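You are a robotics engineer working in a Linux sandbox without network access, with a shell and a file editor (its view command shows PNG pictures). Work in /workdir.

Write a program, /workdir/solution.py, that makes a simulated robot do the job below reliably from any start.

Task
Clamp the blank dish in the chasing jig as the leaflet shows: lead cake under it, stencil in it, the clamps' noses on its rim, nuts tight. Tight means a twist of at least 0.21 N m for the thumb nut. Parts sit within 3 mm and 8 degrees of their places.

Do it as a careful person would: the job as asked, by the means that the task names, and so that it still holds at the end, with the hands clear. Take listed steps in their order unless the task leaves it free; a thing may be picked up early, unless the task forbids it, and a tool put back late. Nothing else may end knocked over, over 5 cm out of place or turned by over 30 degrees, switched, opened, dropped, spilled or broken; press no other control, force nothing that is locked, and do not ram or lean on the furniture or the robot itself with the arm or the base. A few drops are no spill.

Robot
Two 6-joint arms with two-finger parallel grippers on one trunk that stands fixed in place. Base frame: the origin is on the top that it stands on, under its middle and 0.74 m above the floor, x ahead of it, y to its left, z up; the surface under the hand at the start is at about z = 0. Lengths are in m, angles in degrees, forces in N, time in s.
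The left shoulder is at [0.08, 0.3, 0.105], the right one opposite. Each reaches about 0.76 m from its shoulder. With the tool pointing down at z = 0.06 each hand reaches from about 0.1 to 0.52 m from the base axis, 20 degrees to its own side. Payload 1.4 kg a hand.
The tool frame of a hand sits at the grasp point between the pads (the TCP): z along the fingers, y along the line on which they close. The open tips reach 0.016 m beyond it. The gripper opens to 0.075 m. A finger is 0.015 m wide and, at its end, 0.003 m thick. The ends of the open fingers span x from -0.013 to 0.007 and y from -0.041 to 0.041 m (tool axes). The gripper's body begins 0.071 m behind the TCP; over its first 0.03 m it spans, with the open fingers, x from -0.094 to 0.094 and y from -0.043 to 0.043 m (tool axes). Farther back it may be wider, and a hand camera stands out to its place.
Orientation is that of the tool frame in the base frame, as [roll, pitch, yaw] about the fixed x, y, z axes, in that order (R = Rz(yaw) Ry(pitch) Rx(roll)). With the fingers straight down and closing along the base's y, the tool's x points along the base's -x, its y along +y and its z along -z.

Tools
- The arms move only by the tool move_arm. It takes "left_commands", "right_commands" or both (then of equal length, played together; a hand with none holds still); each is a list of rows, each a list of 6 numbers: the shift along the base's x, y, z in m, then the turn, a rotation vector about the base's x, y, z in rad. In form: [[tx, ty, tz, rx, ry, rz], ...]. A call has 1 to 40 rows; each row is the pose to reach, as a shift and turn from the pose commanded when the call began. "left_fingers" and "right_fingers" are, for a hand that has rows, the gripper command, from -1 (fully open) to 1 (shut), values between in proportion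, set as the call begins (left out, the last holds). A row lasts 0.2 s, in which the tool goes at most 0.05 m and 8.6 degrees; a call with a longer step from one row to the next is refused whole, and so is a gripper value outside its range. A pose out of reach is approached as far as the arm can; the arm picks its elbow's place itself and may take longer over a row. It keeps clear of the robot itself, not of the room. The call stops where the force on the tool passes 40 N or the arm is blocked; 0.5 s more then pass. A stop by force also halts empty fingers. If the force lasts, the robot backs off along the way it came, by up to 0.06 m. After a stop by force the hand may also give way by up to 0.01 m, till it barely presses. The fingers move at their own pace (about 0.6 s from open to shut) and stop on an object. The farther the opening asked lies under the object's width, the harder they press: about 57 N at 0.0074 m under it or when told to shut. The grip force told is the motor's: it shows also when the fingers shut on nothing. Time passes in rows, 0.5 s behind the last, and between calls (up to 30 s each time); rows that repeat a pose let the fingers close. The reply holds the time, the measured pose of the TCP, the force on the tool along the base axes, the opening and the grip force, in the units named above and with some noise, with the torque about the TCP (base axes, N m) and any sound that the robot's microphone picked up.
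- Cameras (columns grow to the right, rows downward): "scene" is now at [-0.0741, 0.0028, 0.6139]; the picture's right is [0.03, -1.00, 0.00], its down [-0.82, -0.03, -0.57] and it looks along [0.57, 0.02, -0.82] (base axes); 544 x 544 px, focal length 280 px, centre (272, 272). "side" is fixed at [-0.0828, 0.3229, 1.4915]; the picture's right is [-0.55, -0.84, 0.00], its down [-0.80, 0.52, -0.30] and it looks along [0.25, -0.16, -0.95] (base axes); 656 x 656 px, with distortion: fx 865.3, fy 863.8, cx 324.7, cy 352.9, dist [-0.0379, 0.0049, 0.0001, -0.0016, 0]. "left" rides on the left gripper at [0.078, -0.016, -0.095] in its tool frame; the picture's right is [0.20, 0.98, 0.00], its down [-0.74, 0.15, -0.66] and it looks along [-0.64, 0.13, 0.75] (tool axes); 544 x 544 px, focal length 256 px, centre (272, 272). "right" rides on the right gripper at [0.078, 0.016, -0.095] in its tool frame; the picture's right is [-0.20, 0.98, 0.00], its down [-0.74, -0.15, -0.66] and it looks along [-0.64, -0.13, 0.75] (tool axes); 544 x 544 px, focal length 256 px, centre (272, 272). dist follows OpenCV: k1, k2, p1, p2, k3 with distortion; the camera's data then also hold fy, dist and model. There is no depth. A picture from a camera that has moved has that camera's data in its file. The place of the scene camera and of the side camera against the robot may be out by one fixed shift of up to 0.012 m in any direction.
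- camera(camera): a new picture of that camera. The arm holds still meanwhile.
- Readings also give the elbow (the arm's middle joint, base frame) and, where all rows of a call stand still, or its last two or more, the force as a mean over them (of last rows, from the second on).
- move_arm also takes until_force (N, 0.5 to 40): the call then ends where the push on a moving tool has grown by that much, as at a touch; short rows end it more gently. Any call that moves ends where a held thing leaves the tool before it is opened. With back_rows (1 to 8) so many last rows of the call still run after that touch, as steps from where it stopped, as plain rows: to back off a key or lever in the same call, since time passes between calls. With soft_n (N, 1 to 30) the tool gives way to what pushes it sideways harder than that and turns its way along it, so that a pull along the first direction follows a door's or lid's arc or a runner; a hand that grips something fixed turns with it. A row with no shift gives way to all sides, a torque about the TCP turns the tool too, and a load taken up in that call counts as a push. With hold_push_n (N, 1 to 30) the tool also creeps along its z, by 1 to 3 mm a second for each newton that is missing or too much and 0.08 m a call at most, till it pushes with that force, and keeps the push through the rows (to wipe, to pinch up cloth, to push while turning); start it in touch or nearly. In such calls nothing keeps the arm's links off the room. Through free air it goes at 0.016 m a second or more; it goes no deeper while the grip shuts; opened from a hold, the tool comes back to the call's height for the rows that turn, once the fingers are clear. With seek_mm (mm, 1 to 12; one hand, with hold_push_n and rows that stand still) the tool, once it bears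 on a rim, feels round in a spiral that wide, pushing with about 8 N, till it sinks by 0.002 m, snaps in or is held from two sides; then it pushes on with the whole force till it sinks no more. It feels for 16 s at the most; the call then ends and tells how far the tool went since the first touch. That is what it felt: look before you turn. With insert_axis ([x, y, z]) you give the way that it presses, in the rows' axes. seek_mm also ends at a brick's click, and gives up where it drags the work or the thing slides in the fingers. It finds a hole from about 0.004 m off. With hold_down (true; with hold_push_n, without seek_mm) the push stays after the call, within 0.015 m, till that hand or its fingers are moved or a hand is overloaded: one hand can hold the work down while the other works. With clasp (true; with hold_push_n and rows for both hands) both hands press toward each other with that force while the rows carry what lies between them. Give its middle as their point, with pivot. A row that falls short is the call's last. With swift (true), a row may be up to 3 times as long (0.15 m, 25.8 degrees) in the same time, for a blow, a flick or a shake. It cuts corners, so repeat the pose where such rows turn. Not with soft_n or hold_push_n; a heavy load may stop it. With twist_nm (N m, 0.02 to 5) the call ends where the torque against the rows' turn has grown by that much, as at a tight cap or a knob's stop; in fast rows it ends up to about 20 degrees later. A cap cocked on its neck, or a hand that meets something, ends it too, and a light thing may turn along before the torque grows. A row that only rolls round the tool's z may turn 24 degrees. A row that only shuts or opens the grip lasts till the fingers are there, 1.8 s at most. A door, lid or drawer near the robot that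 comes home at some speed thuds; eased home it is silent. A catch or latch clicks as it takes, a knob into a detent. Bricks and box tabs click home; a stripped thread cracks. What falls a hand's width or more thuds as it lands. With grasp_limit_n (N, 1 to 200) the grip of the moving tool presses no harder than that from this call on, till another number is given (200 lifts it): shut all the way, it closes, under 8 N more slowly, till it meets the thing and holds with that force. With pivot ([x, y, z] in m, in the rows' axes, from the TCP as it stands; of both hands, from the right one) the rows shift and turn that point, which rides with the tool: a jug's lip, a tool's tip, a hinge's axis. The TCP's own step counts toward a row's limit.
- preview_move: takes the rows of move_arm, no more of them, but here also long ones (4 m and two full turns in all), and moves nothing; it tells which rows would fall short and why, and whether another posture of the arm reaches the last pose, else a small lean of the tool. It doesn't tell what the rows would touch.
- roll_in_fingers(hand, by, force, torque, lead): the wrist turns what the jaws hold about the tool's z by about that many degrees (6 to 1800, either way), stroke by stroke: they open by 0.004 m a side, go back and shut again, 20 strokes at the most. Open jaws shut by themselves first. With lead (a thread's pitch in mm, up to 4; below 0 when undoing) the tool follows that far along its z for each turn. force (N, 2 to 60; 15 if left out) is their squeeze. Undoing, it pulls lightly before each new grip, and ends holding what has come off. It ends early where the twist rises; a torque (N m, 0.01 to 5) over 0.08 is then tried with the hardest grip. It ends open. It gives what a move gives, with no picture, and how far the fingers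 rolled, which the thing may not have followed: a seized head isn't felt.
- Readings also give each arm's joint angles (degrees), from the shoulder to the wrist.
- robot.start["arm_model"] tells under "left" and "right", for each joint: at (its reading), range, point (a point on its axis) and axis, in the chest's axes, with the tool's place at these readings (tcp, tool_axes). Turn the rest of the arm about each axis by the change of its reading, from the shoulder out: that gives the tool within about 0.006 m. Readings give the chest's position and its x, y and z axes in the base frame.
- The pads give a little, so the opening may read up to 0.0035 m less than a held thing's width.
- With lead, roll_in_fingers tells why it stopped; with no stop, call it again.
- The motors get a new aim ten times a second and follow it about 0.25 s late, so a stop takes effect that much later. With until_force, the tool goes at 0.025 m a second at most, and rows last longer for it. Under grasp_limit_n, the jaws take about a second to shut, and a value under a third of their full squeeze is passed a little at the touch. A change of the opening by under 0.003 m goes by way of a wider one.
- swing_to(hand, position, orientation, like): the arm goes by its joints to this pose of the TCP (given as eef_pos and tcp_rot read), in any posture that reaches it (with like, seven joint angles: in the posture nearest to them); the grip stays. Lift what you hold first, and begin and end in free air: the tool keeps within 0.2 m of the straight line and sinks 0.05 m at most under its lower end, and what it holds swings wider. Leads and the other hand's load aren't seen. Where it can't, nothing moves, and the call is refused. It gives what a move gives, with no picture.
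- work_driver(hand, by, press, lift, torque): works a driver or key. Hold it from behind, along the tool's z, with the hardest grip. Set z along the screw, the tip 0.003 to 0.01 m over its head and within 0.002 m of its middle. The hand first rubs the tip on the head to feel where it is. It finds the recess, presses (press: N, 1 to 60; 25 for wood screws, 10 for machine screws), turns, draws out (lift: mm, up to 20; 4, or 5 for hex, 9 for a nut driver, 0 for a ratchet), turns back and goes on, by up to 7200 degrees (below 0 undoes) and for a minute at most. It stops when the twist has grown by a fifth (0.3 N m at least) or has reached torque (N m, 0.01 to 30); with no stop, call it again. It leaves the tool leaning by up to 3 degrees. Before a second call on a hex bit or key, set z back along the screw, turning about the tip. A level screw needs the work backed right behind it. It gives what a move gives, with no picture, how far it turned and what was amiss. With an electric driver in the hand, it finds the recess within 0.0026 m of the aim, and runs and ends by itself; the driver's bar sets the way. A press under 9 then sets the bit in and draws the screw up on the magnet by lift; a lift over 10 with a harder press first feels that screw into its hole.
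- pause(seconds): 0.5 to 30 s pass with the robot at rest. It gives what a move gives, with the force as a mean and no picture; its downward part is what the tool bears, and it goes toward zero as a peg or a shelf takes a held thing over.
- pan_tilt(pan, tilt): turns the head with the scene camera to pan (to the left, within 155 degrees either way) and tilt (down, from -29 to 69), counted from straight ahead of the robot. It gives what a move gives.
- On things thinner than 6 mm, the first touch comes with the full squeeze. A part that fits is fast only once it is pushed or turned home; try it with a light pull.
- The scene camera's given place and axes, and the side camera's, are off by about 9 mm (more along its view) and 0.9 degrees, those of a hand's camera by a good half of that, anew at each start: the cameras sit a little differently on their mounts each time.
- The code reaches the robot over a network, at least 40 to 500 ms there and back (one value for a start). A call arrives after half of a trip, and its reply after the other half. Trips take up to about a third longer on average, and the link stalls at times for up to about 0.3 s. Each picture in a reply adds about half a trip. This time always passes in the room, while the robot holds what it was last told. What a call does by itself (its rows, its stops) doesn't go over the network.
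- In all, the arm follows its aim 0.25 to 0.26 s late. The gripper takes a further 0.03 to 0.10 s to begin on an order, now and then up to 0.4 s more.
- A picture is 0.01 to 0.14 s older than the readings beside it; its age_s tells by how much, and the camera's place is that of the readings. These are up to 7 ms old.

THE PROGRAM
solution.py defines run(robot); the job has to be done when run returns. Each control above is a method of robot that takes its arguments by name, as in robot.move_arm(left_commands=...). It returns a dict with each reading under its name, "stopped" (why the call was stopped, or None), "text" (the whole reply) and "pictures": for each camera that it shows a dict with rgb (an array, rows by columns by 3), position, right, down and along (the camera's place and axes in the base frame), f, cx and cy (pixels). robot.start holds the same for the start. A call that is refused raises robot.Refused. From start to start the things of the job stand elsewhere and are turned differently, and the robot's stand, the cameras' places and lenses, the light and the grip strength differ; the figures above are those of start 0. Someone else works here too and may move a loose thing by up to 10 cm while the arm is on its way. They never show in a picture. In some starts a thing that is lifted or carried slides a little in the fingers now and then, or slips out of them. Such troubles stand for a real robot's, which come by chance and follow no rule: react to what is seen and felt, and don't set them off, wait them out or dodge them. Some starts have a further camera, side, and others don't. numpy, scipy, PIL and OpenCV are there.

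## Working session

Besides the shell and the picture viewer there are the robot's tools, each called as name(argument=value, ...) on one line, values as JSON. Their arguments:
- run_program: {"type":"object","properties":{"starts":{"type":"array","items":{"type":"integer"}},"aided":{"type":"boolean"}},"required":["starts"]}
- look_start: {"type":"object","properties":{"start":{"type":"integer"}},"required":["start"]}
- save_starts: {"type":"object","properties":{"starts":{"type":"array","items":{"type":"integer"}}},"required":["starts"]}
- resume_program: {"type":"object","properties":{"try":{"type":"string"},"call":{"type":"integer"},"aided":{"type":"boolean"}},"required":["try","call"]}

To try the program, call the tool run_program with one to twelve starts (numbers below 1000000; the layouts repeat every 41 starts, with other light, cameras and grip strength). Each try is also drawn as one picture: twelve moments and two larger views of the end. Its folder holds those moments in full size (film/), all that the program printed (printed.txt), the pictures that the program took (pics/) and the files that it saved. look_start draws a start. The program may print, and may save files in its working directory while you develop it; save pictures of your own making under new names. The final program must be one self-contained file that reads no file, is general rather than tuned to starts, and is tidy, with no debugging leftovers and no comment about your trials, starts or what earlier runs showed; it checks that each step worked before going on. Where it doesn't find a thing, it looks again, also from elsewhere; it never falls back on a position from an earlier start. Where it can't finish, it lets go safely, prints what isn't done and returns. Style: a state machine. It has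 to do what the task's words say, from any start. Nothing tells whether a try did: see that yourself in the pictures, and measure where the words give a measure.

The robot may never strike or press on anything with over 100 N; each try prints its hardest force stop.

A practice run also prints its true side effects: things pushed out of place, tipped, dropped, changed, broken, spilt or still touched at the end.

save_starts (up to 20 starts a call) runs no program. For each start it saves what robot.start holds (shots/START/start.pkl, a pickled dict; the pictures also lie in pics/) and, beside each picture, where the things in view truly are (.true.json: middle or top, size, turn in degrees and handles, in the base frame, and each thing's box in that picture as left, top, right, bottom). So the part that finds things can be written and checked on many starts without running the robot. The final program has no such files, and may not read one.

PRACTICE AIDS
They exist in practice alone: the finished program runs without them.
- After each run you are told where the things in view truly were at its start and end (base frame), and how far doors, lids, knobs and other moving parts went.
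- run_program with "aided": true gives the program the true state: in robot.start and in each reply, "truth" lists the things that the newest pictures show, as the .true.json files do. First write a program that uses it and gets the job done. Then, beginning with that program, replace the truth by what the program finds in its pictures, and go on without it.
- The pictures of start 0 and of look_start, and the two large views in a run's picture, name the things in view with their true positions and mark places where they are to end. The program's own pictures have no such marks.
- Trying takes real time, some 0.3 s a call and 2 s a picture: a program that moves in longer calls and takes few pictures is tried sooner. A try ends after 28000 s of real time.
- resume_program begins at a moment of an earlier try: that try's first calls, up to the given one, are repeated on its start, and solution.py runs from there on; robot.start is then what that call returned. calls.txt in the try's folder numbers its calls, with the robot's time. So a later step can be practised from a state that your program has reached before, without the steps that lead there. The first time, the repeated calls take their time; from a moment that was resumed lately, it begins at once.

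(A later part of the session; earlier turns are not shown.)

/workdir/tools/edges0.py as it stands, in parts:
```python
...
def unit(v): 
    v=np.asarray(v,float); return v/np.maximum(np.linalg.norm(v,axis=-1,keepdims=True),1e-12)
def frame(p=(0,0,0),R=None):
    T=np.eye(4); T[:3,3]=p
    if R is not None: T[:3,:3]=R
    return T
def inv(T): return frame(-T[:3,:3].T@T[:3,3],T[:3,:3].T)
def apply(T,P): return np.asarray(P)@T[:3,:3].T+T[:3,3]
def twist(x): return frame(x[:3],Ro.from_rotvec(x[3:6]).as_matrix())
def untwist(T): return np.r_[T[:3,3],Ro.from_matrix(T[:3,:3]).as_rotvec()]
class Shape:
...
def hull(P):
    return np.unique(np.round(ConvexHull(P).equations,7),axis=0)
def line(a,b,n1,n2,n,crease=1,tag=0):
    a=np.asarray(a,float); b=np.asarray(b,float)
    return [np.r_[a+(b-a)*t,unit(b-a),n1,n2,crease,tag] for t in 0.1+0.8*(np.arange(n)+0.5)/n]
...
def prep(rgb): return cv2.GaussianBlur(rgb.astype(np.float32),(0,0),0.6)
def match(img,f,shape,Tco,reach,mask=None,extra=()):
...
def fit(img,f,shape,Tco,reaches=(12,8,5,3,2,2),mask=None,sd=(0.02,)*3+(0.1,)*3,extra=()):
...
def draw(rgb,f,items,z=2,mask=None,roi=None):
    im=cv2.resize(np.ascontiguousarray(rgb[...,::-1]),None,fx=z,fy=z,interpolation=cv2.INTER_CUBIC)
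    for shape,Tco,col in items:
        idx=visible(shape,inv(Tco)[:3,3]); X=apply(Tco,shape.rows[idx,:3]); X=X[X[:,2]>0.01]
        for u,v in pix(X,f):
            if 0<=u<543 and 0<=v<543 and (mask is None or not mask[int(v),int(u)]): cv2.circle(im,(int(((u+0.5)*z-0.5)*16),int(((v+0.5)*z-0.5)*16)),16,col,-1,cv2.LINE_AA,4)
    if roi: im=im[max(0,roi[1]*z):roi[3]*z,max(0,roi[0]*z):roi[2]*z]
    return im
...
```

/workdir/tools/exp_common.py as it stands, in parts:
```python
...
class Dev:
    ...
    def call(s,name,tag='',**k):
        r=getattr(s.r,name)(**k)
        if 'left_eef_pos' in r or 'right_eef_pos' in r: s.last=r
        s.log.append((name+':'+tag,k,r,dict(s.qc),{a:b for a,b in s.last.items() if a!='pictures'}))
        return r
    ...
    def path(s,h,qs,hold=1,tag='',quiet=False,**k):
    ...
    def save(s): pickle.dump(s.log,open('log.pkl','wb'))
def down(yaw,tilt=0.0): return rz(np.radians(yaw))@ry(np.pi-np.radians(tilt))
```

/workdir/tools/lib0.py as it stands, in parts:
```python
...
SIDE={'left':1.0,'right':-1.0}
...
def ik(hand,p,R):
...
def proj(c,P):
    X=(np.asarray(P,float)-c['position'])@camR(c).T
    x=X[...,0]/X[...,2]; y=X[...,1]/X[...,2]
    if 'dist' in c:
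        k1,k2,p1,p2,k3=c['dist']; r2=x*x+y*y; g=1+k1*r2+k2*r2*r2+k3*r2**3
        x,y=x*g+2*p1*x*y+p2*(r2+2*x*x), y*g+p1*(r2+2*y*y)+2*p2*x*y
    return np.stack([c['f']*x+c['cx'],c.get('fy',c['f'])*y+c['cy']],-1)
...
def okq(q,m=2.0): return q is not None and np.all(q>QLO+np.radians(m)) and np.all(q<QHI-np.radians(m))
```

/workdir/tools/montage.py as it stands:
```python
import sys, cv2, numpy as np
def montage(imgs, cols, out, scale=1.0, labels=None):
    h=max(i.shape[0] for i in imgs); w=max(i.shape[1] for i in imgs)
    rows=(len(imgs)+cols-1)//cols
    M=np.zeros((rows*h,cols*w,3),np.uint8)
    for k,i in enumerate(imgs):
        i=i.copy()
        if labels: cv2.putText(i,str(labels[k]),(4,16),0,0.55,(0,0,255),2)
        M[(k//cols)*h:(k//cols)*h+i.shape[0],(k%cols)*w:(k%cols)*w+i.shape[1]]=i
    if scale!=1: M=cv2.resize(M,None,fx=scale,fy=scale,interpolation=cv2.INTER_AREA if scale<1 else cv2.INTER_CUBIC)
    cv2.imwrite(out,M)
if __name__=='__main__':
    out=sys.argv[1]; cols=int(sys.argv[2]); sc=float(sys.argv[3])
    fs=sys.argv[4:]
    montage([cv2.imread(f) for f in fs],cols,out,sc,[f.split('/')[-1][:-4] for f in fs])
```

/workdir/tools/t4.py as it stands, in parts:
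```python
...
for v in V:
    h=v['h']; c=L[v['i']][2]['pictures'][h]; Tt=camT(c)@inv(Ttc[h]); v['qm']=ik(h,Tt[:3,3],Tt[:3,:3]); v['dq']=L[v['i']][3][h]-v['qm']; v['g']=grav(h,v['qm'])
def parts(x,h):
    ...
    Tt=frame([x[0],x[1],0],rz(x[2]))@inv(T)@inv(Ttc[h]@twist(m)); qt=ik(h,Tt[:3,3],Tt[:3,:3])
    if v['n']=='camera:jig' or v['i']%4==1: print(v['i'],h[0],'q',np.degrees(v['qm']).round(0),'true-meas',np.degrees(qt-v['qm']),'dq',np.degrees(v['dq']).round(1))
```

```bash
cd /workdir; sed -e "s/Tt=camT(c)@inv(Ttc\[h\]);/la=L[v['i']][4]; Tt=frame(la[h+'_eef_pos'],rpy(la[h+'_tcp_rot'])); v['qk']=(lambda T:ik(h,T[:3,3],T[:3,:3]))(camT(c)@inv(Ttc[h]));/" -e "s/'dq',np.degrees(v\['dq'\]).round(1))/'dq',np.degrees(v['dq']).round(1),'cam-meas',np.degrees(v['qk']-v['qm']))/" tools/t4.py > tools/t4b.py; python3 tools/t4b.py | grep -v " r q" | cut -c1-190 | sed 's/ q \[[^]]*\]//'
```

```text
left [0.07799, -0.01637, -0.09519, -0.5998, -0.48814, 1.30365] [1.06 1.04 0.25 0.89 1.06 0.91]
right [0.07782, 0.01615, -0.09475, -0.51513, -0.63265, 1.68977] [0.34 0.3  0.24 0.95 1.28 0.97]
off [330.5   48.65  53.41  10.57]
  left off [ 2.05  0.38  0.26  4.46 -3.88  0.23] mount [ -3.26   1.86 -11.14  -0.69   1.88   3.88] kg [-0. -0.  0.  0.  0.  0.] kb [-0. -0.  0. -0. -0. -0.]
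   rms [1.31 0.98 0.87] [0.16 0.16 0.22]
  right off [ 3.4   1.04 -1.63 -2.32  0.45  0.1 ] mount [ 0.25 -1.17 -6.88 10.76  0.53  0.2 ] kg [-0.  0.  0.  0.  0. -0.] kb [-0.  0. -0.  0.  0. -0.]
   rms [0.85 0.85 0.56] [0.18 0.39 0.54]
grav [329.79  47.23  51.08  10.26]
  left off [ 1.81  0.74  0.28  4.99 -3.87  0.14] mount [-3.25  0.1  -9.46 -1.79  1.99  3.96] kg [ 0.   -0.25 -1.95  7.24  0.43  0.  ] kb [-0. -0.  0. -0. -0. -0.]
   rms [1.21 0.92 0.86] [0.15 0.15 0.22]
  right off [ 3.38 -0.75 -1.76 -2.44  0.47  0.18] mount [ 0.23 -2.52 -4.32 10.76  0.15 -0.08] kg [0.   1.09 2.5  1.39 0.61 0.  ] kb [-0. -0. -0.  0.  0. -0.]
   rms [0.84 0.88 0.56] [0.2  0.34 0.54]
grav+back [330.26  46.63  50.83   7.84]
  left off [ 1.8   0.5  -0.82  5.01 -3.88  0.14] mount [-3.24  0.29 -8.64 -0.3   2.72  4.77] kg [ 0.    0.24  0.38  4.48 -0.   -0.  ] kb [-0.13 -0.12 -0.03 -0.09 -0.1   0.05]
   rms [1.03 0.71 0.57] [0.15 0.14 0.25]
  right off [ 3.31 -0.63 -1.48 -2.58  0.38  0.09] mount [ 0.16 -2.31 -4.25  9.45  0.14 -0.09] kg [ 0.    0.92  2.26  2.76  0.44 -0.  ] kb [-0.09 -0.   -0.04  0.08  0.12  0.05]
   rms [0.68 0.85 0.55] [0.19 0.31 0.46]
80 l true-meas [ 1.59  0.57 -0.68  5.37 -3.91  0.04] dq [ 0.1  0.3  0.3  0.2 -0.6 -0.6] cam-meas [-0.17  0.12 -0.16  0.2  -0.04 -0.1 ]
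82 l true-meas [ 1.61  0.63 -0.85  5.13 -3.9  -0.34] dq [ 0.3  1.1 -0.8  0.7 -0.8 -1. ] cam-meas [-0.2   0.16 -0.29  0.17 -0.12 -0.55]
84 l true-meas [ 1.7   0.56 -0.46  4.73 -4.01 -0.2 ] dq [ 0.2 -1.1  1.   0.7  0.7 -1. ] cam-meas [-0.18  0.15 -0.24  0.09  0.01 -0.4 ]
86 l true-meas [ 1.67  0.73 -0.62  5.09 -3.93 -0.27] dq [ 0.4 -1.9  1.3 -1.2  0.6 -1.2] cam-meas [-0.19  0.08 -0.13  0.01  0.03 -0.44]
88 l true-meas [ 1.93  0.71 -0.95  5.07 -4.09  0.15] dq [-0.4  1.5 -1.4  1.1  0.5  0.9] cam-meas [-0.18  0.16 -0.23  0.1  -0.01  0.25]
90 l true-meas [ 2.01  0.87 -1.11  5.53 -3.92  0.28] dq [-0.4  1.3 -1.2 -0.6  0.7  1.1] cam-meas [-0.22  0.24 -0.36  0.21 -0.    0.15]
92 l true-meas [ 1.97  0.8  -0.64  4.78 -3.73  0.24] dq [-0.3 -1.3  0.6  0.6 -0.9  1. ] cam-meas [-0.2   0.23 -0.36  0.15 -0.03  0.18]
94 l true-meas [ 1.86  0.66 -0.37  4.9  -3.71  0.28] dq [-0.2 -1.4  0.5 -0.7 -0.7  1. ] cam-meas [-0.26  0.19 -0.3   0.16 -0.03  0.22]
96 l true-meas [ 1.57  0.78 -1.03  5.05 -3.9  -0.44] dq [ 0.3  0.6 -0.3  0.8 -0.6 -1.1] cam-meas [-0.17  0.22 -0.33  0.15  0.   -0.51]
98 l true-meas [ 1.71  0.72 -0.53  5.06 -3.66  0.48] dq [ 0.1 -1.9  1.5 -1.6 -0.1 -0.5] cam-meas [-0.16  0.18 -0.22 -0.16 -0.04 -0.06]
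100 l true-meas [ 1.48  0.38 -0.31  5.35 -3.93  0.09] dq [ 0.1 -0.6 -1.5  1.5 -0.3 -0.5] cam-meas [-0.27  0.25 -0.41  0.36 -0.09 -0.15]
102 l true-meas [ 1.71  0.47 -0.73  5.28 -3.84  0.2 ] dq [-0.   1.1  0.6 -1.5 -0.8 -0.7] cam-meas [-0.21  0.11 -0.22 -0.04 -0.08 -0.17]
104 l true-meas [ 1.64  0.63 -0.51  5.25 -4.15  0.07] dq [-0.   0.5  0.  -0.7  0.3  0.7] cam-meas [-0.2   0.2  -0.23  0.01 -0.09 -0.1 ]
106 l true-meas [ 1.59  0.74 -0.57  4.75 -3.88 -0.21] dq [ 0.5 -1.1  0.3  1.  -0.6 -0.6] cam-meas [-0.18  0.21 -0.25  0.12 -0.03 -0.27]
108 l true-meas [ 1.39  0.13  0.13  4.63 -4.01 -0.02] dq [ 0.5 -0.9  1.1 -1.5  0.3  0.1] cam-meas [-0.21  0.17 -0.2  -0.32 -0.01 -0.14]
110 l true-meas [ 1.72  0.59 -0.88  5.27 -3.71 -0.22] dq [ 0.3  0.7 -0.6  0.8 -0.4 -1. ] cam-meas [-0.22  0.12 -0.21  0.38  0.01 -0.39]
112 l true-meas [ 1.8   0.91 -0.79  4.99 -3.96 -0.08] dq [-0.5 -0.2  1.1  0.  -0.7  0.6] cam-meas [-0.23  0.29 -0.37  0.15 -0.03  0.11]
114 l true-meas [ 1.73  0.75 -0.95  5.35 -3.87  0.31] dq [-0.1  0.9 -0.1 -2.  -0.1 -0.9] cam-meas [-0.25  0.24 -0.42 -0.08 -0.13 -0.27]
116 l true-meas [ 1.79  0.49 -0.27  4.81 -4.03  0.39] dq [-0.   0.6  0.9 -1.4  0.1 -0.7] cam-meas [-0.15  0.18 -0.2  -0.32 -0.07 -0.05]
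```

```bash
cd /workdir; cat > tools/e3.py <<'E'
OFF={'right':np.radians([3.3,0.3,-0.5,-2.8,0.4,0]),'left':np.radians([2.0,0.5,0,4.7,-3.85,0.2])}
def run(robot):
    d=Dev(robot)
    def go(h,p,R):
        q=ik(h,p,R)
        if q is None or not okq(q-OFF[h]): print('unreach',p); return False
        d.path(h,[q-OFF[h]],hold=2,quiet=True); return True
    try:
        for h,p in (('right',[0.28,-0.42,0.03]),('left',[0.2,0.5,0.03])):
            go(h,np.array(p)+[0,0,0.08],down(20*SIDE[h])); go(h,p,down(20*SIDE[h]))
            for g in (-1,-0.6,-0.2,0.2,0.6,1,-1):
                d.path(h,[d.qc[h]],hold=4,**{h+'_fingers':g}); d.call('camera','fing',camera=h)
            go(h,np.array(p)+[0,0,0.08],down(20*SIDE[h]))
        for h,nm,p,z,back in (('right','clamp',[0.383,-0.237],0.04,0.02),('right','nut',[0.226,-0.182],0.04,0.02),('left','sten',[0.441,0.428],0.065,0.0),('left','dish',[0.301,0.239],0.1,0.0),('left','cake',[0.123,0.148],0.05,0.02)):
            az=np.degrees(np.arctan2(p[1]-0.3*SIDE[h],p[0]-0.06))
            go(h,[*p,0.13],down(az,10))
            for y,t,b in ((0,0,0),(0,0,1),(0,25,0),(40,0,1),(80,0,0),(80,0,1),(110,0,1),(0,0,2.5),(-45,0,0),(-90,0,1)):
                if nm in('cake','dish','nut') and abs(y)>50: continue
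                u=np.array([np.cos(np.radians(az+y)),np.sin(np.radians(az+y)),0])
                if go(h,np.array([*p,z])+u*back*b,down(az+y,t)): d.call('camera',nm,camera=h)
            go(h,[*p,0.13],down(az,10))
            if nm=='nut': go(h,[0.25,-0.45,0.15],down(-30,10))
    finally: d.save()
E
cat tools/lib0.py tools/exp_common.py tools/e3.py > solution.py
```

```text
(no output)
```

run_program(starts=[0], aided=true)

```text
start 0: the program ran to its end; ended at 183 s after 121 calls; force stops 0; side effects: none; picture: runs/006_start0/film.png
truly, at the start (base frame, m): lead cake middle [0.123, 0.148, 0.007], turned -20.0 degrees; blank dish middle [0.301, 0.239, 0.016], turned -6.0 degrees; scale stencil middle [0.441, 0.428, 0.018], turned 103.0 degrees; strap clamp middle [0.436, -0.465, 0.006], turned 40.0 degrees; strap clamp middle [0.478, -0.076, 0.006], turned -109.0 degrees; strap clamp middle [0.383, -0.237, 0.006], turned 84.0 degrees; thumb nut middle [0.226, -0.182, 0.008], turned -37.0 degrees; thumb nut middle [0.153, -0.165, 0.008], turned -178.0 degrees; thumb nut middle [0.367, -0.3, 0.008], turned 92.0 degrees; jig leaflet middle [0.642, -0.009, 0.133], turned -89.0 degrees
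truly, at the end (base frame, m): lead cake middle [0.123, 0.148, 0.007], turned -20.0 degrees; blank dish middle [0.324, 0.293, 0.016], turned -6.0 degrees; scale stencil middle [0.441, 0.428, 0.018], turned 103.0 degrees; strap clamp middle [0.436, -0.465, 0.006], turned 40.0 degrees; strap clamp middle [0.478, -0.076, 0.006], turned -109.0 degrees; strap clamp middle [0.383, -0.237, 0.006], turned 84.0 degrees; thumb nut middle [0.226, -0.182, 0.008], turned -37.0 degrees; thumb nut middle [0.153, -0.165, 0.008], turned -178.0 degrees; thumb nut middle [0.367, -0.3, 0.008], turned 92.0 degrees
 right t 6.2 err mm [ 1.72 -1.78  5.73] dq [-0.07  0.71  0.75 -0.68 -0.38 -0.18] F [0.1, 0.0, 1.7] T [0.01, 0.09, -0.08] w 0.0751 0.1 stop None 
 right t 8.8 err mm [ 1.52 -1.68  5.53] dq [-0.06  0.64  0.76 -0.72 -0.39 -0.26] F [0.2, -1.0, 2.5] T [-0.01, 0.02, 0.0] w 0.0599 0.1 stop None 
 right t 11.4 err mm [ 1.62 -1.38  5.53] dq [-0.14  0.66  0.74 -0.72 -0.39 -0.24] F [-0.5, 0.1, 2.6] T [0.03, 0.06, 0.02] w 0.0448 0.2 stop None 
 right t 14.0 err mm [ 1.52 -1.18  5.33] dq [-0.17  0.59  0.75 -0.75 -0.4  -0.28] F [-0.7, -0.8, 2.6] T [0.0, 0.08, 0.03] w 0.03 0.1 stop None 
 right t 16.7 err mm [ 1.22 -1.38  5.23] dq [-0.1   0.61  0.69 -0.73 -0.4  -0.21] F [-1.4, 1.1, 3.5] T [-0.01, 0.11, 0.0] w 0.0151 0.1 stop None 
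 right t 19.3 err mm [ 1.12 -1.48  4.33] dq [-0.05  0.64  0.47 -0.43 -0.39 -0.26] F [0.4, -0.5, 2.3] T [0.02, 0.08, 0.0] w 0.0 44.0 stop None 
 right t 22.1 err mm [ 0.92 -1.38  4.23] dq [-0.07  0.59  0.48 -0.49 -0.4  -0.18] F [-1.0, 0.8, 2.1] T [-0.02, 0.07, 0.0] w 0.0747 0.1 stop None 
 left t 31.1 err mm [-1.17  1.82  6.18] dq [-0.01  0.74  0.69 -0.99  0.8   0.45] F [1.2, 1.0, 3.2] T [-0.05, 0.14, 0.07] w 0.0748 0.0 stop None 
 left t 33.7 err mm [-0.77  1.22  5.98] dq [-0.05  0.71  0.68 -1.02  0.49  0.4 ] F [0.1, 0.7, 2.4] T [-0.07, 0.08, 0.05] w 0.0603 0.0 stop None 
 left t 36.3 err mm [-0.97  1.22  5.78] dq [-0.13  0.68  0.67 -1.03  0.39  0.32] F [0.8, 0.3, 3.0] T [-0.04, 0.09, 0.05] w 0.0449 0.0 stop None 
 left t 39.0 err mm [-1.17  1.12  5.58] dq [-0.12  0.62  0.67 -1.06  0.44  0.33] F [-0.2, 0.2, 2.8] T [0.0, 0.12, 0.08] w 0.03 0.0 stop None 
 left t 41.7 err mm [-0.87  0.42  5.48] dq [ 0.02  0.69  0.58 -1.02  0.46  0.47] F [-0.3, -0.8, 2.1] T [-0.06, 0.09, 0.03] w 0.0149 0.1 stop None 
 left t 44.3 err mm [-1.17  0.42  5.38] dq [-0.02  0.72  0.51 -1.    0.45  0.42] F [-0.2, -0.4, 2.1] T [-0.05, 0.12, 0.05] w 0.0002 43.3 stop None 
 left t 47.1 err mm [-0.97  0.02  5.18] dq [ 0.05  0.62  0.57 -1.09  0.41  0.38] F [-0.6, -1.1, 1.6] T [-0.02, 0.06, 0.07] w 0.075 0.1 stop None
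```

```bash
cd /workdir; python3 - <<'E'
import sys; sys.path.insert(0,'tools')
from lib0 import *
from montage import montage
L=pickle.load(open('runs/006_start0/log.pkl','rb'))
prev=None
for i,(n,k,r,qc,last) in enumerate(L):
    for t in r.get('truth',[]):
        if t['name']=='blank dish' and t['centre']!=prev: prev=t['centre']; print(i,n,prev,last['t'],last['left_eef_pos'])
def crop(i,cx,cy,s,z):
    im=list(L[i][2]['pictures'].values())[0]['rgb'][...,::-1]
    im=cv2.copyMakeBorder(im,s,s,s,s,0)[cy:cy+2*s,cx:cx+2*s]
    return cv2.resize(im,None,fx=z,fy=z,interpolation=cv2.INTER_CUBIC)
ims=[];lab=[]
for nm,full,s,z,mx in (('clamp','strap clamp',50,3.2,5),('nut','thumb nut',40,4,3),('cake','lead cake',64,2.5,2),('sten','scale stencil',128,1.25,2),('dish','blank dish',160,1,3)):
    ii=[i for i,l in enumerate(L) if l[0]=='camera:'+nm]
    print(nm,ii)
    for i in [ii[j] for j in ((0,2,4,5,7) if nm=='clamp' else range(mx))]:
        bs=[t['box'] for t in L[i][2]['truth'] if t['name']==full and 'box' in t]
        b=max(bs,key=lambda b:(b[2]-b[0])*(b[3]-b[1])); ims.append(crop(i,(b[0]+b[2])//2,(b[1]+b[3])//2,s,z)); lab.append(i)
montage(ims,5,'v/a.png',1,lab)
ii=[i for i,l in enumerate(L) if l[0]=='camera:fing']; print(ii)
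montage([(255*(crop(i,272,350,200,1.3)/255.)**0.6).astype(np.uint8) for i in (ii[0],ii[3],ii[5])],3,'v/b.png')
E
```

```text
0 start [0.301, 0.239, 0.016] 0.0 [0.3978, 0.2938, 0.1038]
18 move_arm: [0.324, 0.293, 0.016] 27.4 [0.226, 0.5019, 0.1091]
clamp [37, 39, 41, 43, 45, 47, 49, 51, 53, 55]Traceback (most recent call last):
  File "<stdin>", line 19, in <module>
ValueError: max() iterable argument is empty
```

View /workdir/v/a.png

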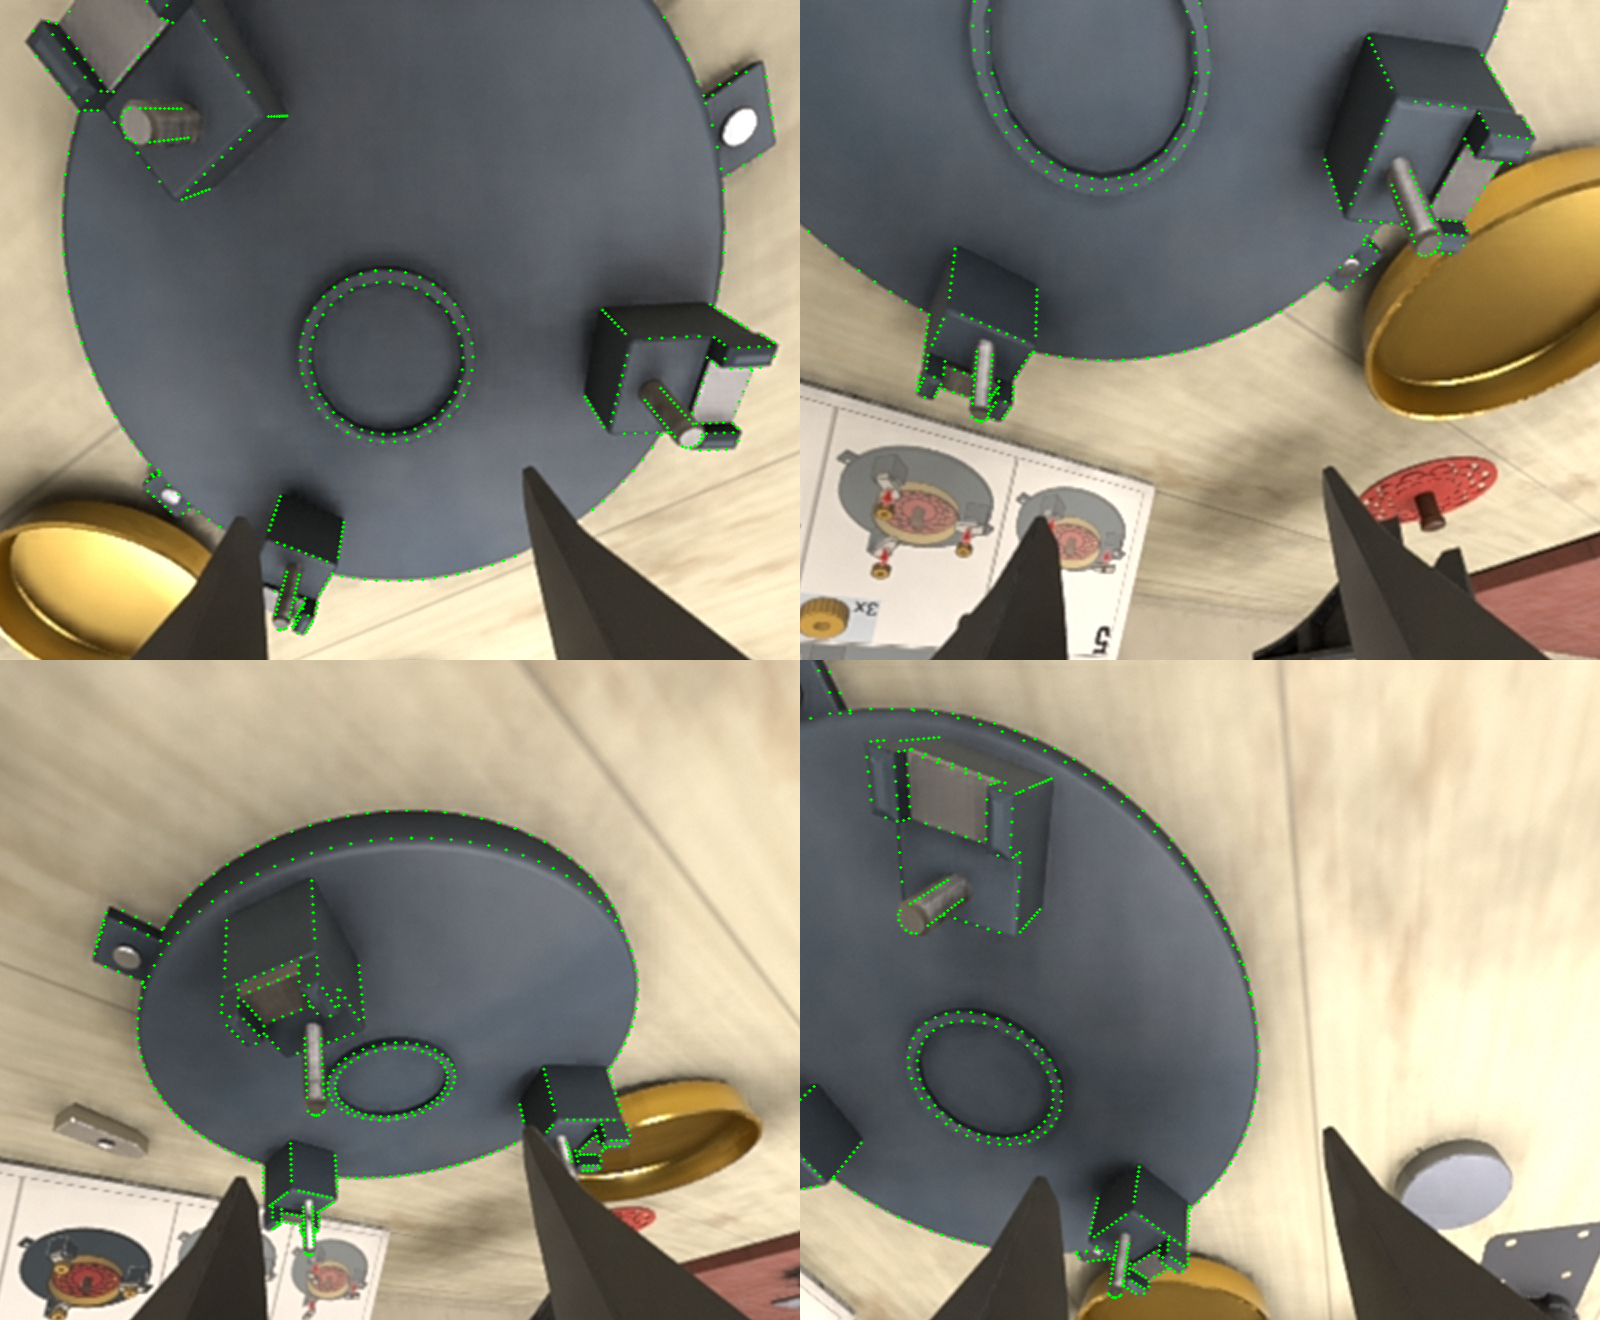

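View /workdir/v/b.png

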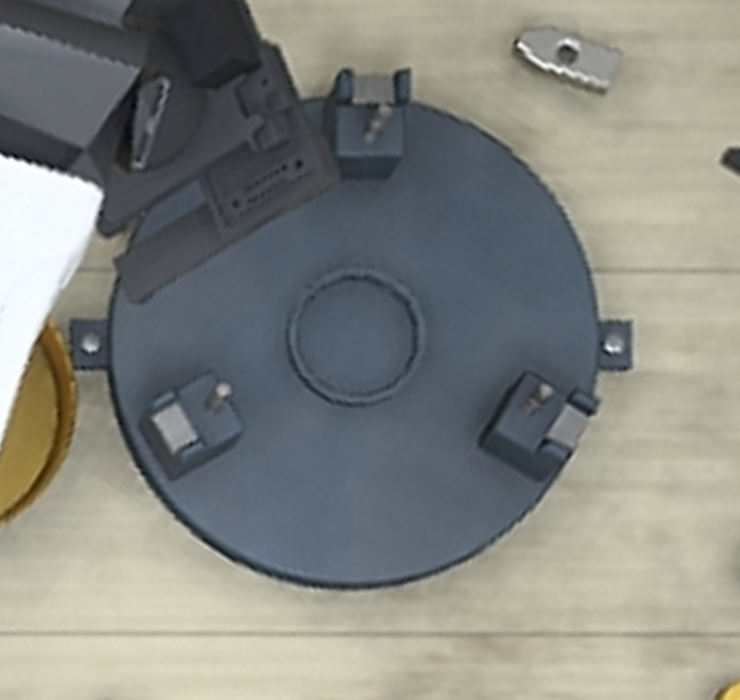

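```bash
cd /workdir; rm v/a.png v/b.png; python3 - <<'E'
import sys; sys.path.insert(0,'tools')
from lib0 import *
from montage import montage
L=pickle.load(open('runs/006_start0/log.pkl','rb'))
def crop(i,cx,cy,s,z):
    im=list(L[i][2]['pictures'].values())[0]['rgb'][...,::-1]
    im=cv2.copyMakeBorder(im,s,s,s,s,0)[cy:cy+2*s,cx:cx+2*s]
    return cv2.resize(im,None,fx=z,fy=z,interpolation=cv2.INTER_CUBIC)
ims=[];lab=[]
for nm,p,s,z,mx in (('clamp',[0.383,-0.237,0.006],64,2.5,5),('nut',[0.226,-0.182,0.008],64,2.5,3),('cake',[0.123,0.148,0.007],80,2,2),('sten',[0.441,0.428,0.01],128,1.25,2),('dish',[0.324,0.293,0.016],160,1,3)):
    ii=[i for i,l in enumerate(L) if l[0]=='camera:'+nm]
    print(nm,ii)
    for i in [ii[j] for j in ((0,2,4,5,7) if nm=='clamp' else range(mx))]:
        u=proj(list(L[i][2]['pictures'].values())[0],p).astype(int); ims.append(crop(i,u[0],u[1],s,z)); lab.append(i)
montage(ims,5,'v/a.png',1,lab)
ii=[i for i,l in enumerate(L) if l[0]=='camera:fing']; print(ii)
montage([(255*(crop(i,282,350,210,1.25)/255.)**0.6).astype(np.uint8) for i in (ii[0],ii[3],ii[5])],3,'v/b.png')
E
```

```text
clamp [37, 39, 41, 43, 45, 47, 49, 51, 53, 55]
nut [59, 61, 63, 65, 67, 69]
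cake [110, 112, 114, 116, 118, 120]
sten [74, 76, 78, 80, 82, 84, 86, 88, 90, 92]
dish [96, 98, 100, 102, 104, 106]
[4, 6, 8, 10, 12, 14, 16, 21, 23, 25, 27, 29, 31, 33]
```

View /workdir/v/a.png

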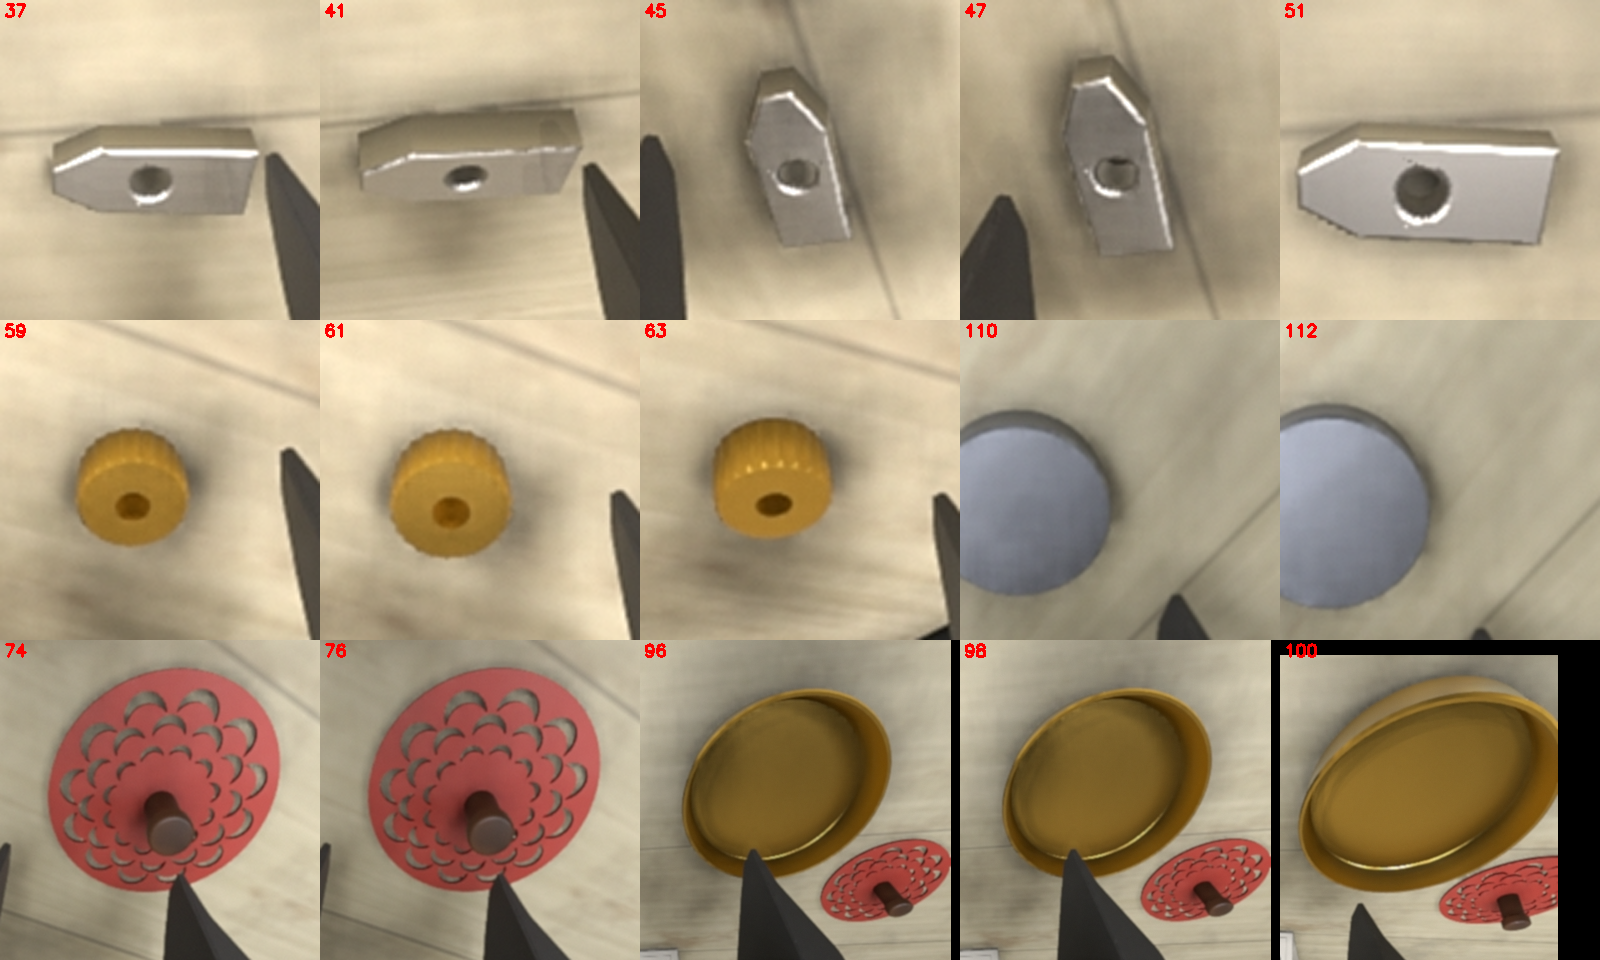

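View /workdir/v/b.png

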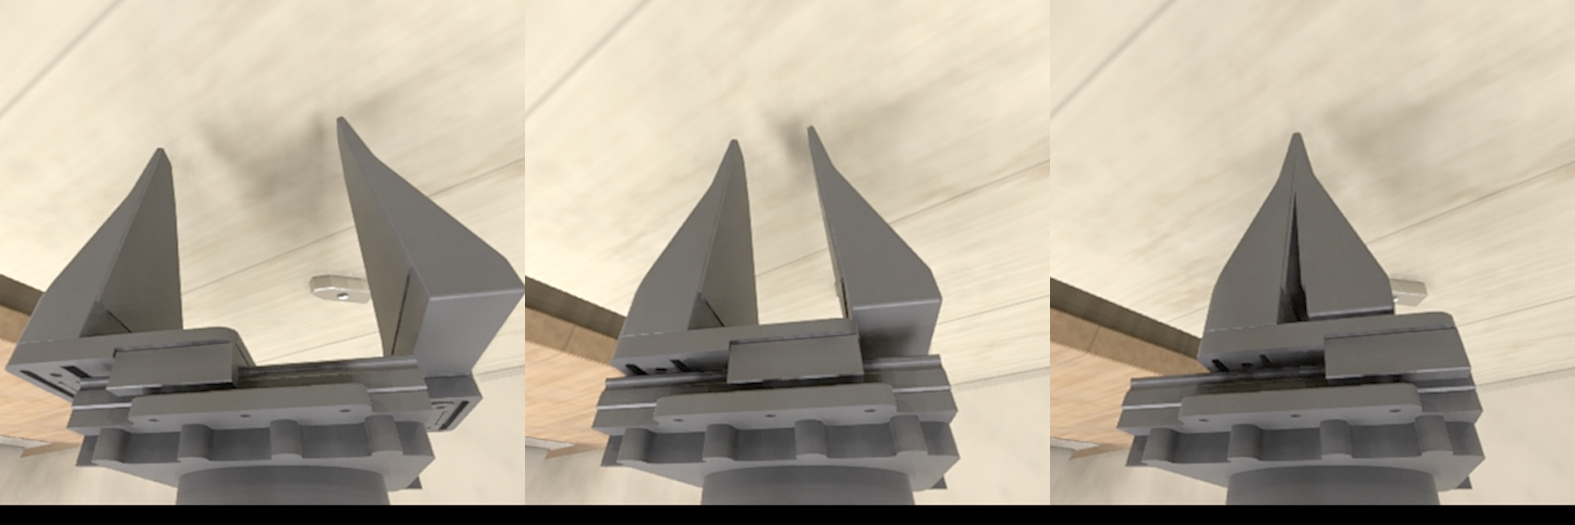

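```bash
cd /workdir; cat >> tools/lib0.py <<'E'
MOUNT={'left':[0.0779,-0.0162,-0.0950,-0.5998,-0.48814,1.30365],'right':[0.0779,0.0162,-0.0950,-0.51513,-0.63265,1.68977]}
E
cat > tools/t6.py <<'E'
from jig0 import *
np.set_printoptions(precision=1,suppress=True,linewidth=200)
T=twist(np.array(MOUNT['right']))
def ray(u,v):
    u=u/1.25+72; v=v/1.25+140
    return T[:3,:3]@np.array([(u-271.5)/256.5,(v-271.5)/256.5,1])
def tri(pts,ys):
    A=[];b=[]
    for (u,v),y in zip(pts,ys):
        d=unit(ray(u,v)); M=np.eye(3)-np.outer(d,d); A.append(M); b.append(M@(T[:3,3]-[0,y,0]))
    return np.linalg.lstsq(np.vstack(A),np.concatenate(b),rcond=None)[0]*1e3
print('L tip',tri([(160,148),(735-525,139),(1295-1050,133)],[-.0375,-.015,0]))
print('R tip',tri([(341,117),(811-525,127),(1299-1050,133)],[.0375,.015,0]))
print('R outer kink',tri([(378,157),(836-525,170),(1315-1050,178)],[.0375,.015,0]))
print('R outer top',tri([(503,255),(933-525,271),(1388-1050,279)],[.0375,.015,0]))
print('R outer base',tri([(524,290),(941-525,299),(1393-1050,308)],[.0375,.015,0]))
print('R inner base',tri([(429,296),(849-525,308),(1307-1050,316)],[.0375,.015,0]))
print('L inner base',tri([(78,337),(689-525,329),(1279-1050,324)],[-.0375,-.015,0]))
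print('L outer base',tri([(18,343),(623-525,336),(1208-1050,330)],[-.0375,-.015,0]))
for nm,(u,v) in dict(backkink=(171,168),back=(183,328),front=(130,215)).items():
    d=ray(u,v); print(nm,(T[:3,3]+d*(-0.0375-T[1,3])/d[1])*1e3)
E
python3 tools/t6.py
```

```text
L tip [ 2.2 -1.3 13.9]
R tip [ 2.   0.5 13.9]
R outer kink [  3.5   6.4 -15.3]
R outer top [  3.2  23.1 -54.1]
R outer base [  3.2  22.6 -61.5]
R inner base [  5.1   2.9 -62.2]
L inner base [  5.8  -3.6 -64.1]
L outer base [  4.5 -21.2 -63.6]
backkink [ -8.5 -37.5  12.1]
back [-49.  -37.5 -40.7]
front [  7.5 -37.5 -28.1]
```

```bash
cd /workdir; cat >> tools/edges0.py <<'E'
def loft(A,B,n,cap=0,tag=0):
    A=np.asarray(A,float); B=np.asarray(B,float); mid=np.vstack([A,B]).mean(0); m=len(A); ns=[]; rows=[]
    for i in range(m):
        j=(i+1)%m; v=unit(np.cross(B[j]-A[i],B[i]-A[j])); ns.append(v*np.sign(v@(A[i]+A[j]+B[i]+B[j]-4*mid)))
    top=unit(np.cross(A[2]-A[0],A[3]-A[1])); top*=np.sign(top@(A.mean(0)-mid))
    for i in range(m):
        rows+=line(A[i],B[i],ns[i-1],ns[i],n,0,tag)
        if cap: rows+=line(A[i],A[(i+1)%m],top,ns[i],cap,0,tag)
    return Shape(rows,[hull(np.vstack([A,B]))])
E
cat > tools/t7.py <<'E'
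from jig0 import *
from montage import montage
np.set_printoptions(precision=2,suppress=True,linewidth=200)
FP=dict(z0=0.016,f0=0.002,b0=-0.0065,t0=0.002,i0=0.0,z1=-0.012,f1=0.003,b1=-0.027,t1=0.006,i1=0.0003,f2=0.003,b2=-0.059,t2=0.0225,i2=0.003)
def fingers(p,w):
    S=Shape()
    for s in (1,-1):
        sec=[[[p['f%d'%k],s*(w/2+p['i%d'%k]),z],[p['f%d'%k],s*(w/2+p['t%d'%k]),z],[p['b%d'%k],s*(w/2+p['t%d'%k]),z],[p['b%d'%k],s*(w/2+p['i%d'%k]),z]] for k,z in enumerate((p['z0'],p['z1'],-0.052))]
        S+=loft(sec[0],sec[1],16,4)+loft(sec[1],sec[2],16)
    return S
if __name__=='__main__':
    G=[]
    for st in range(31):
        s=pickle.load(open(f'shots/{st}/start.pkl','rb'))
        for h in SIDE: G.append(dict(h=h,st=st,views=[(s['pictures'][h]['rgb'],0.075)]))
    L=pickle.load(open('runs/006_start0/log.pkl','rb'))
    for n,k,r,qc,la in L:
        if n=='camera:fing': h=k['camera']; G[h=='right']['views'].append((r['pictures'][h]['rgb'],max(0,la[h+'_gripper_width'])))
    mask=np.zeros((544,544),bool); mask[385:]=True
    for g in G:
        g['T0']=inv(twist(np.array(MOUNT[g['h']]))); g['T']=g['T0'].copy(); g['imgs']=[prep(v[0]) for v in g['views']]
        S=fingers(FP,0.075); best=None
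        for dx in (-0.004,0,0.004):
          for dy in (-0.004,0,0.004):
            T,q,_=fit(g['imgs'][0],256.5,S,g['T0']@frame([dx,dy,0]),(10,6,4,3),mask,sd=(0.004,)*3+(0.003,)*3)
            if best is None or q>best[1]: best=T,q
        g['T']=best[0]
    P=dict(FP); free=[k for k in FP if k not in('i0',)]; sd=np.array([0.003]*3+[0.005]*3)
    for reach in (5,4,4,3,3,3,2,2,2,2):
        cache={}
        def shp(w):
            if w not in cache:
                S=fingers(P,w); D=[]
                for k in free:
                    Q=dict(P); Q[k]+=1e-5; D.append((fingers(Q,w).rows[:,:3]-S.rows[:,:3])/1e-5)
                cache[w]=S,np.array(D)
            return cache[w]
        nf=len(free); H=np.eye(nf)/0.01**2; b=-np.array([P[k]-FP[k] for k in free])/0.01**2; es=[]
        for g in G:
            Js,Ks,ws,ds=[],[],[],[]; T=g['T']
            for img,(rgb,w) in zip(g['imgs'],g['views']):
                S,D=shp(w); idx,uv,n,d,gg=match(img,256.5,S,T,reach,mask); Pn=S.rows[idx,:3]; X=apply(T,Pn)
                a=np.c_[n,-(n*X[:,:2]).sum(1)/X[:,2]]*256.5/X[:,2:3]@T[:3,:3]
                Js.append(np.c_[a,np.cross(Pn,a)]); Ks.append(np.einsum('nk,pnk->np',a,D[:,idx])); ws.append(np.clip(gg/40,0,1)/(1+(d/(0.25*reach))**2)); ds.append(d)
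            J,K,w,d=np.vstack(Js),np.vstack(Ks),np.concatenate(ws),np.concatenate(ds); es.append(np.abs(d)); g['q']=(np.abs(d)<0.7).mean()
            e=untwist(T@inv(g['T0'])); Ad=np.zeros((6,6))
            for i in range(6): z=np.zeros(6); z[i]=1e-6; Ad[:,i]=(untwist(T@twist(z)@inv(g['T0']))-e)/1e-6
            Ad/=sd[:,None]; g['e']=e
            A=np.linalg.inv(J.T@(J*w[:,None])+Ad.T@Ad); B=J.T@(K*w[:,None]); c=J.T@(w*d)-Ad.T@(e/sd)
            H+=K.T@(K*w[:,None])-B.T@A@B; b+=K.T@(w*d)-B.T@A@c; g['s']=A,B,c
        x=np.linalg.solve(H,b)
        for k,dx in zip(free,x): P[k]+=dx
        for g in G: A,B,c=g['s']; g['T']=g['T']@twist(A@(c-B@x))
    print(np.median(np.concatenate(es)),{k:round(float(P[k])*1e3,2) for k in P})
    print([round(g['q'],2) for g in G])
    for h in SIDE:
        E=np.array([g['e'] for g in G if g['h']==h])*1e3; print(h,E.mean(0),E.std(0),'start0',-E[0])
    ims=[draw(G[i]['views'][j][0],256.5,[(fingers(P,G[i]['views'][j][1]),G[i]['T'],(0,255,0))],3,mask,(150,215,400,350)) for i,j in ((0,0),(1,1),(1,4),(0,5))]
    montage(ims,2,'v/a.png')
E
time python3 tools/t7.py
```

```text
0.11137812584638596 {'z0': 14.33, 'f0': 5.99, 'b0': -6.15, 't0': 2.81, 'i0': 0.0, 'z1': -12.3, 'f1': 6.01, 'b1': -29.03, 't1': 7.53, 'i1': 0.72, 'f2': 6.27, 'b2': -65.02, 't2': 23.91, 'i2': 3.56}
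[np.float64(0.92), np.float64(0.93), np.float64(1.0), np.float64(0.7), np.float64(0.97), np.float64(1.0), np.float64(0.99), np.float64(1.0), np.float64(1.0), np.float64(0.98), np.float64(1.0), np.float64(0.98), np.float64(1.0), np.float64(0.95), np.float64(0.98), np.float64(0.96), np.float64(1.0), np.float64(1.0), np.float64(0.98), np.float64(0.98), np.float64(0.98), np.float64(1.0), np.float64(0.66), np.float64(1.0), np.float64(1.0), np.float64(0.96), np.float64(0.96), np.float64(1.0), np.float64(0.99), np.float64(1.0), np.float64(0.97), np.float64(1.0), np.float64(0.98), np.float64(0.98), np.float64(0.98), np.float64(0.99), np.float64(1.0), np.float64(0.95), np.float64(1.0), np.float64(1.0), np.float64(1.0), np.float64(0.99), np.float64(0.99), np.float64(1.0), np.float64(0.92), np.float64(0.98), np.float64(1.0), np.float64(0.99), np.float64(0.97), np.float64(0.96), np.float64(0.7), np.float64(1.0), np.float64(0.89), np.float64(0.95), np.float64(0.92), np.float64(1.0), np.float64(0.97), np.float64(0.98), np.float64(1.0), np.float64(1.0), np.float64(1.0), np.float64(1.0)]
left [-0.51  0.35  0.88  0.4  -0.53 -0.03] [3.39 3.41 6.11 2.89 2.   4.75] start0 [-3.74  3.13 -9.51  0.46  4.41  0.35]
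right [ 0.16 -0.48 -0.97 -0.41 -0.37 -1.24] [2.43 2.93 5.19 3.47 2.19 4.93] start0 [ 0.34 -1.83 -4.64  6.99 -0.89 -0.09]
real	0m21.234s
user	0m20.598s
sys	0m0.631s
```

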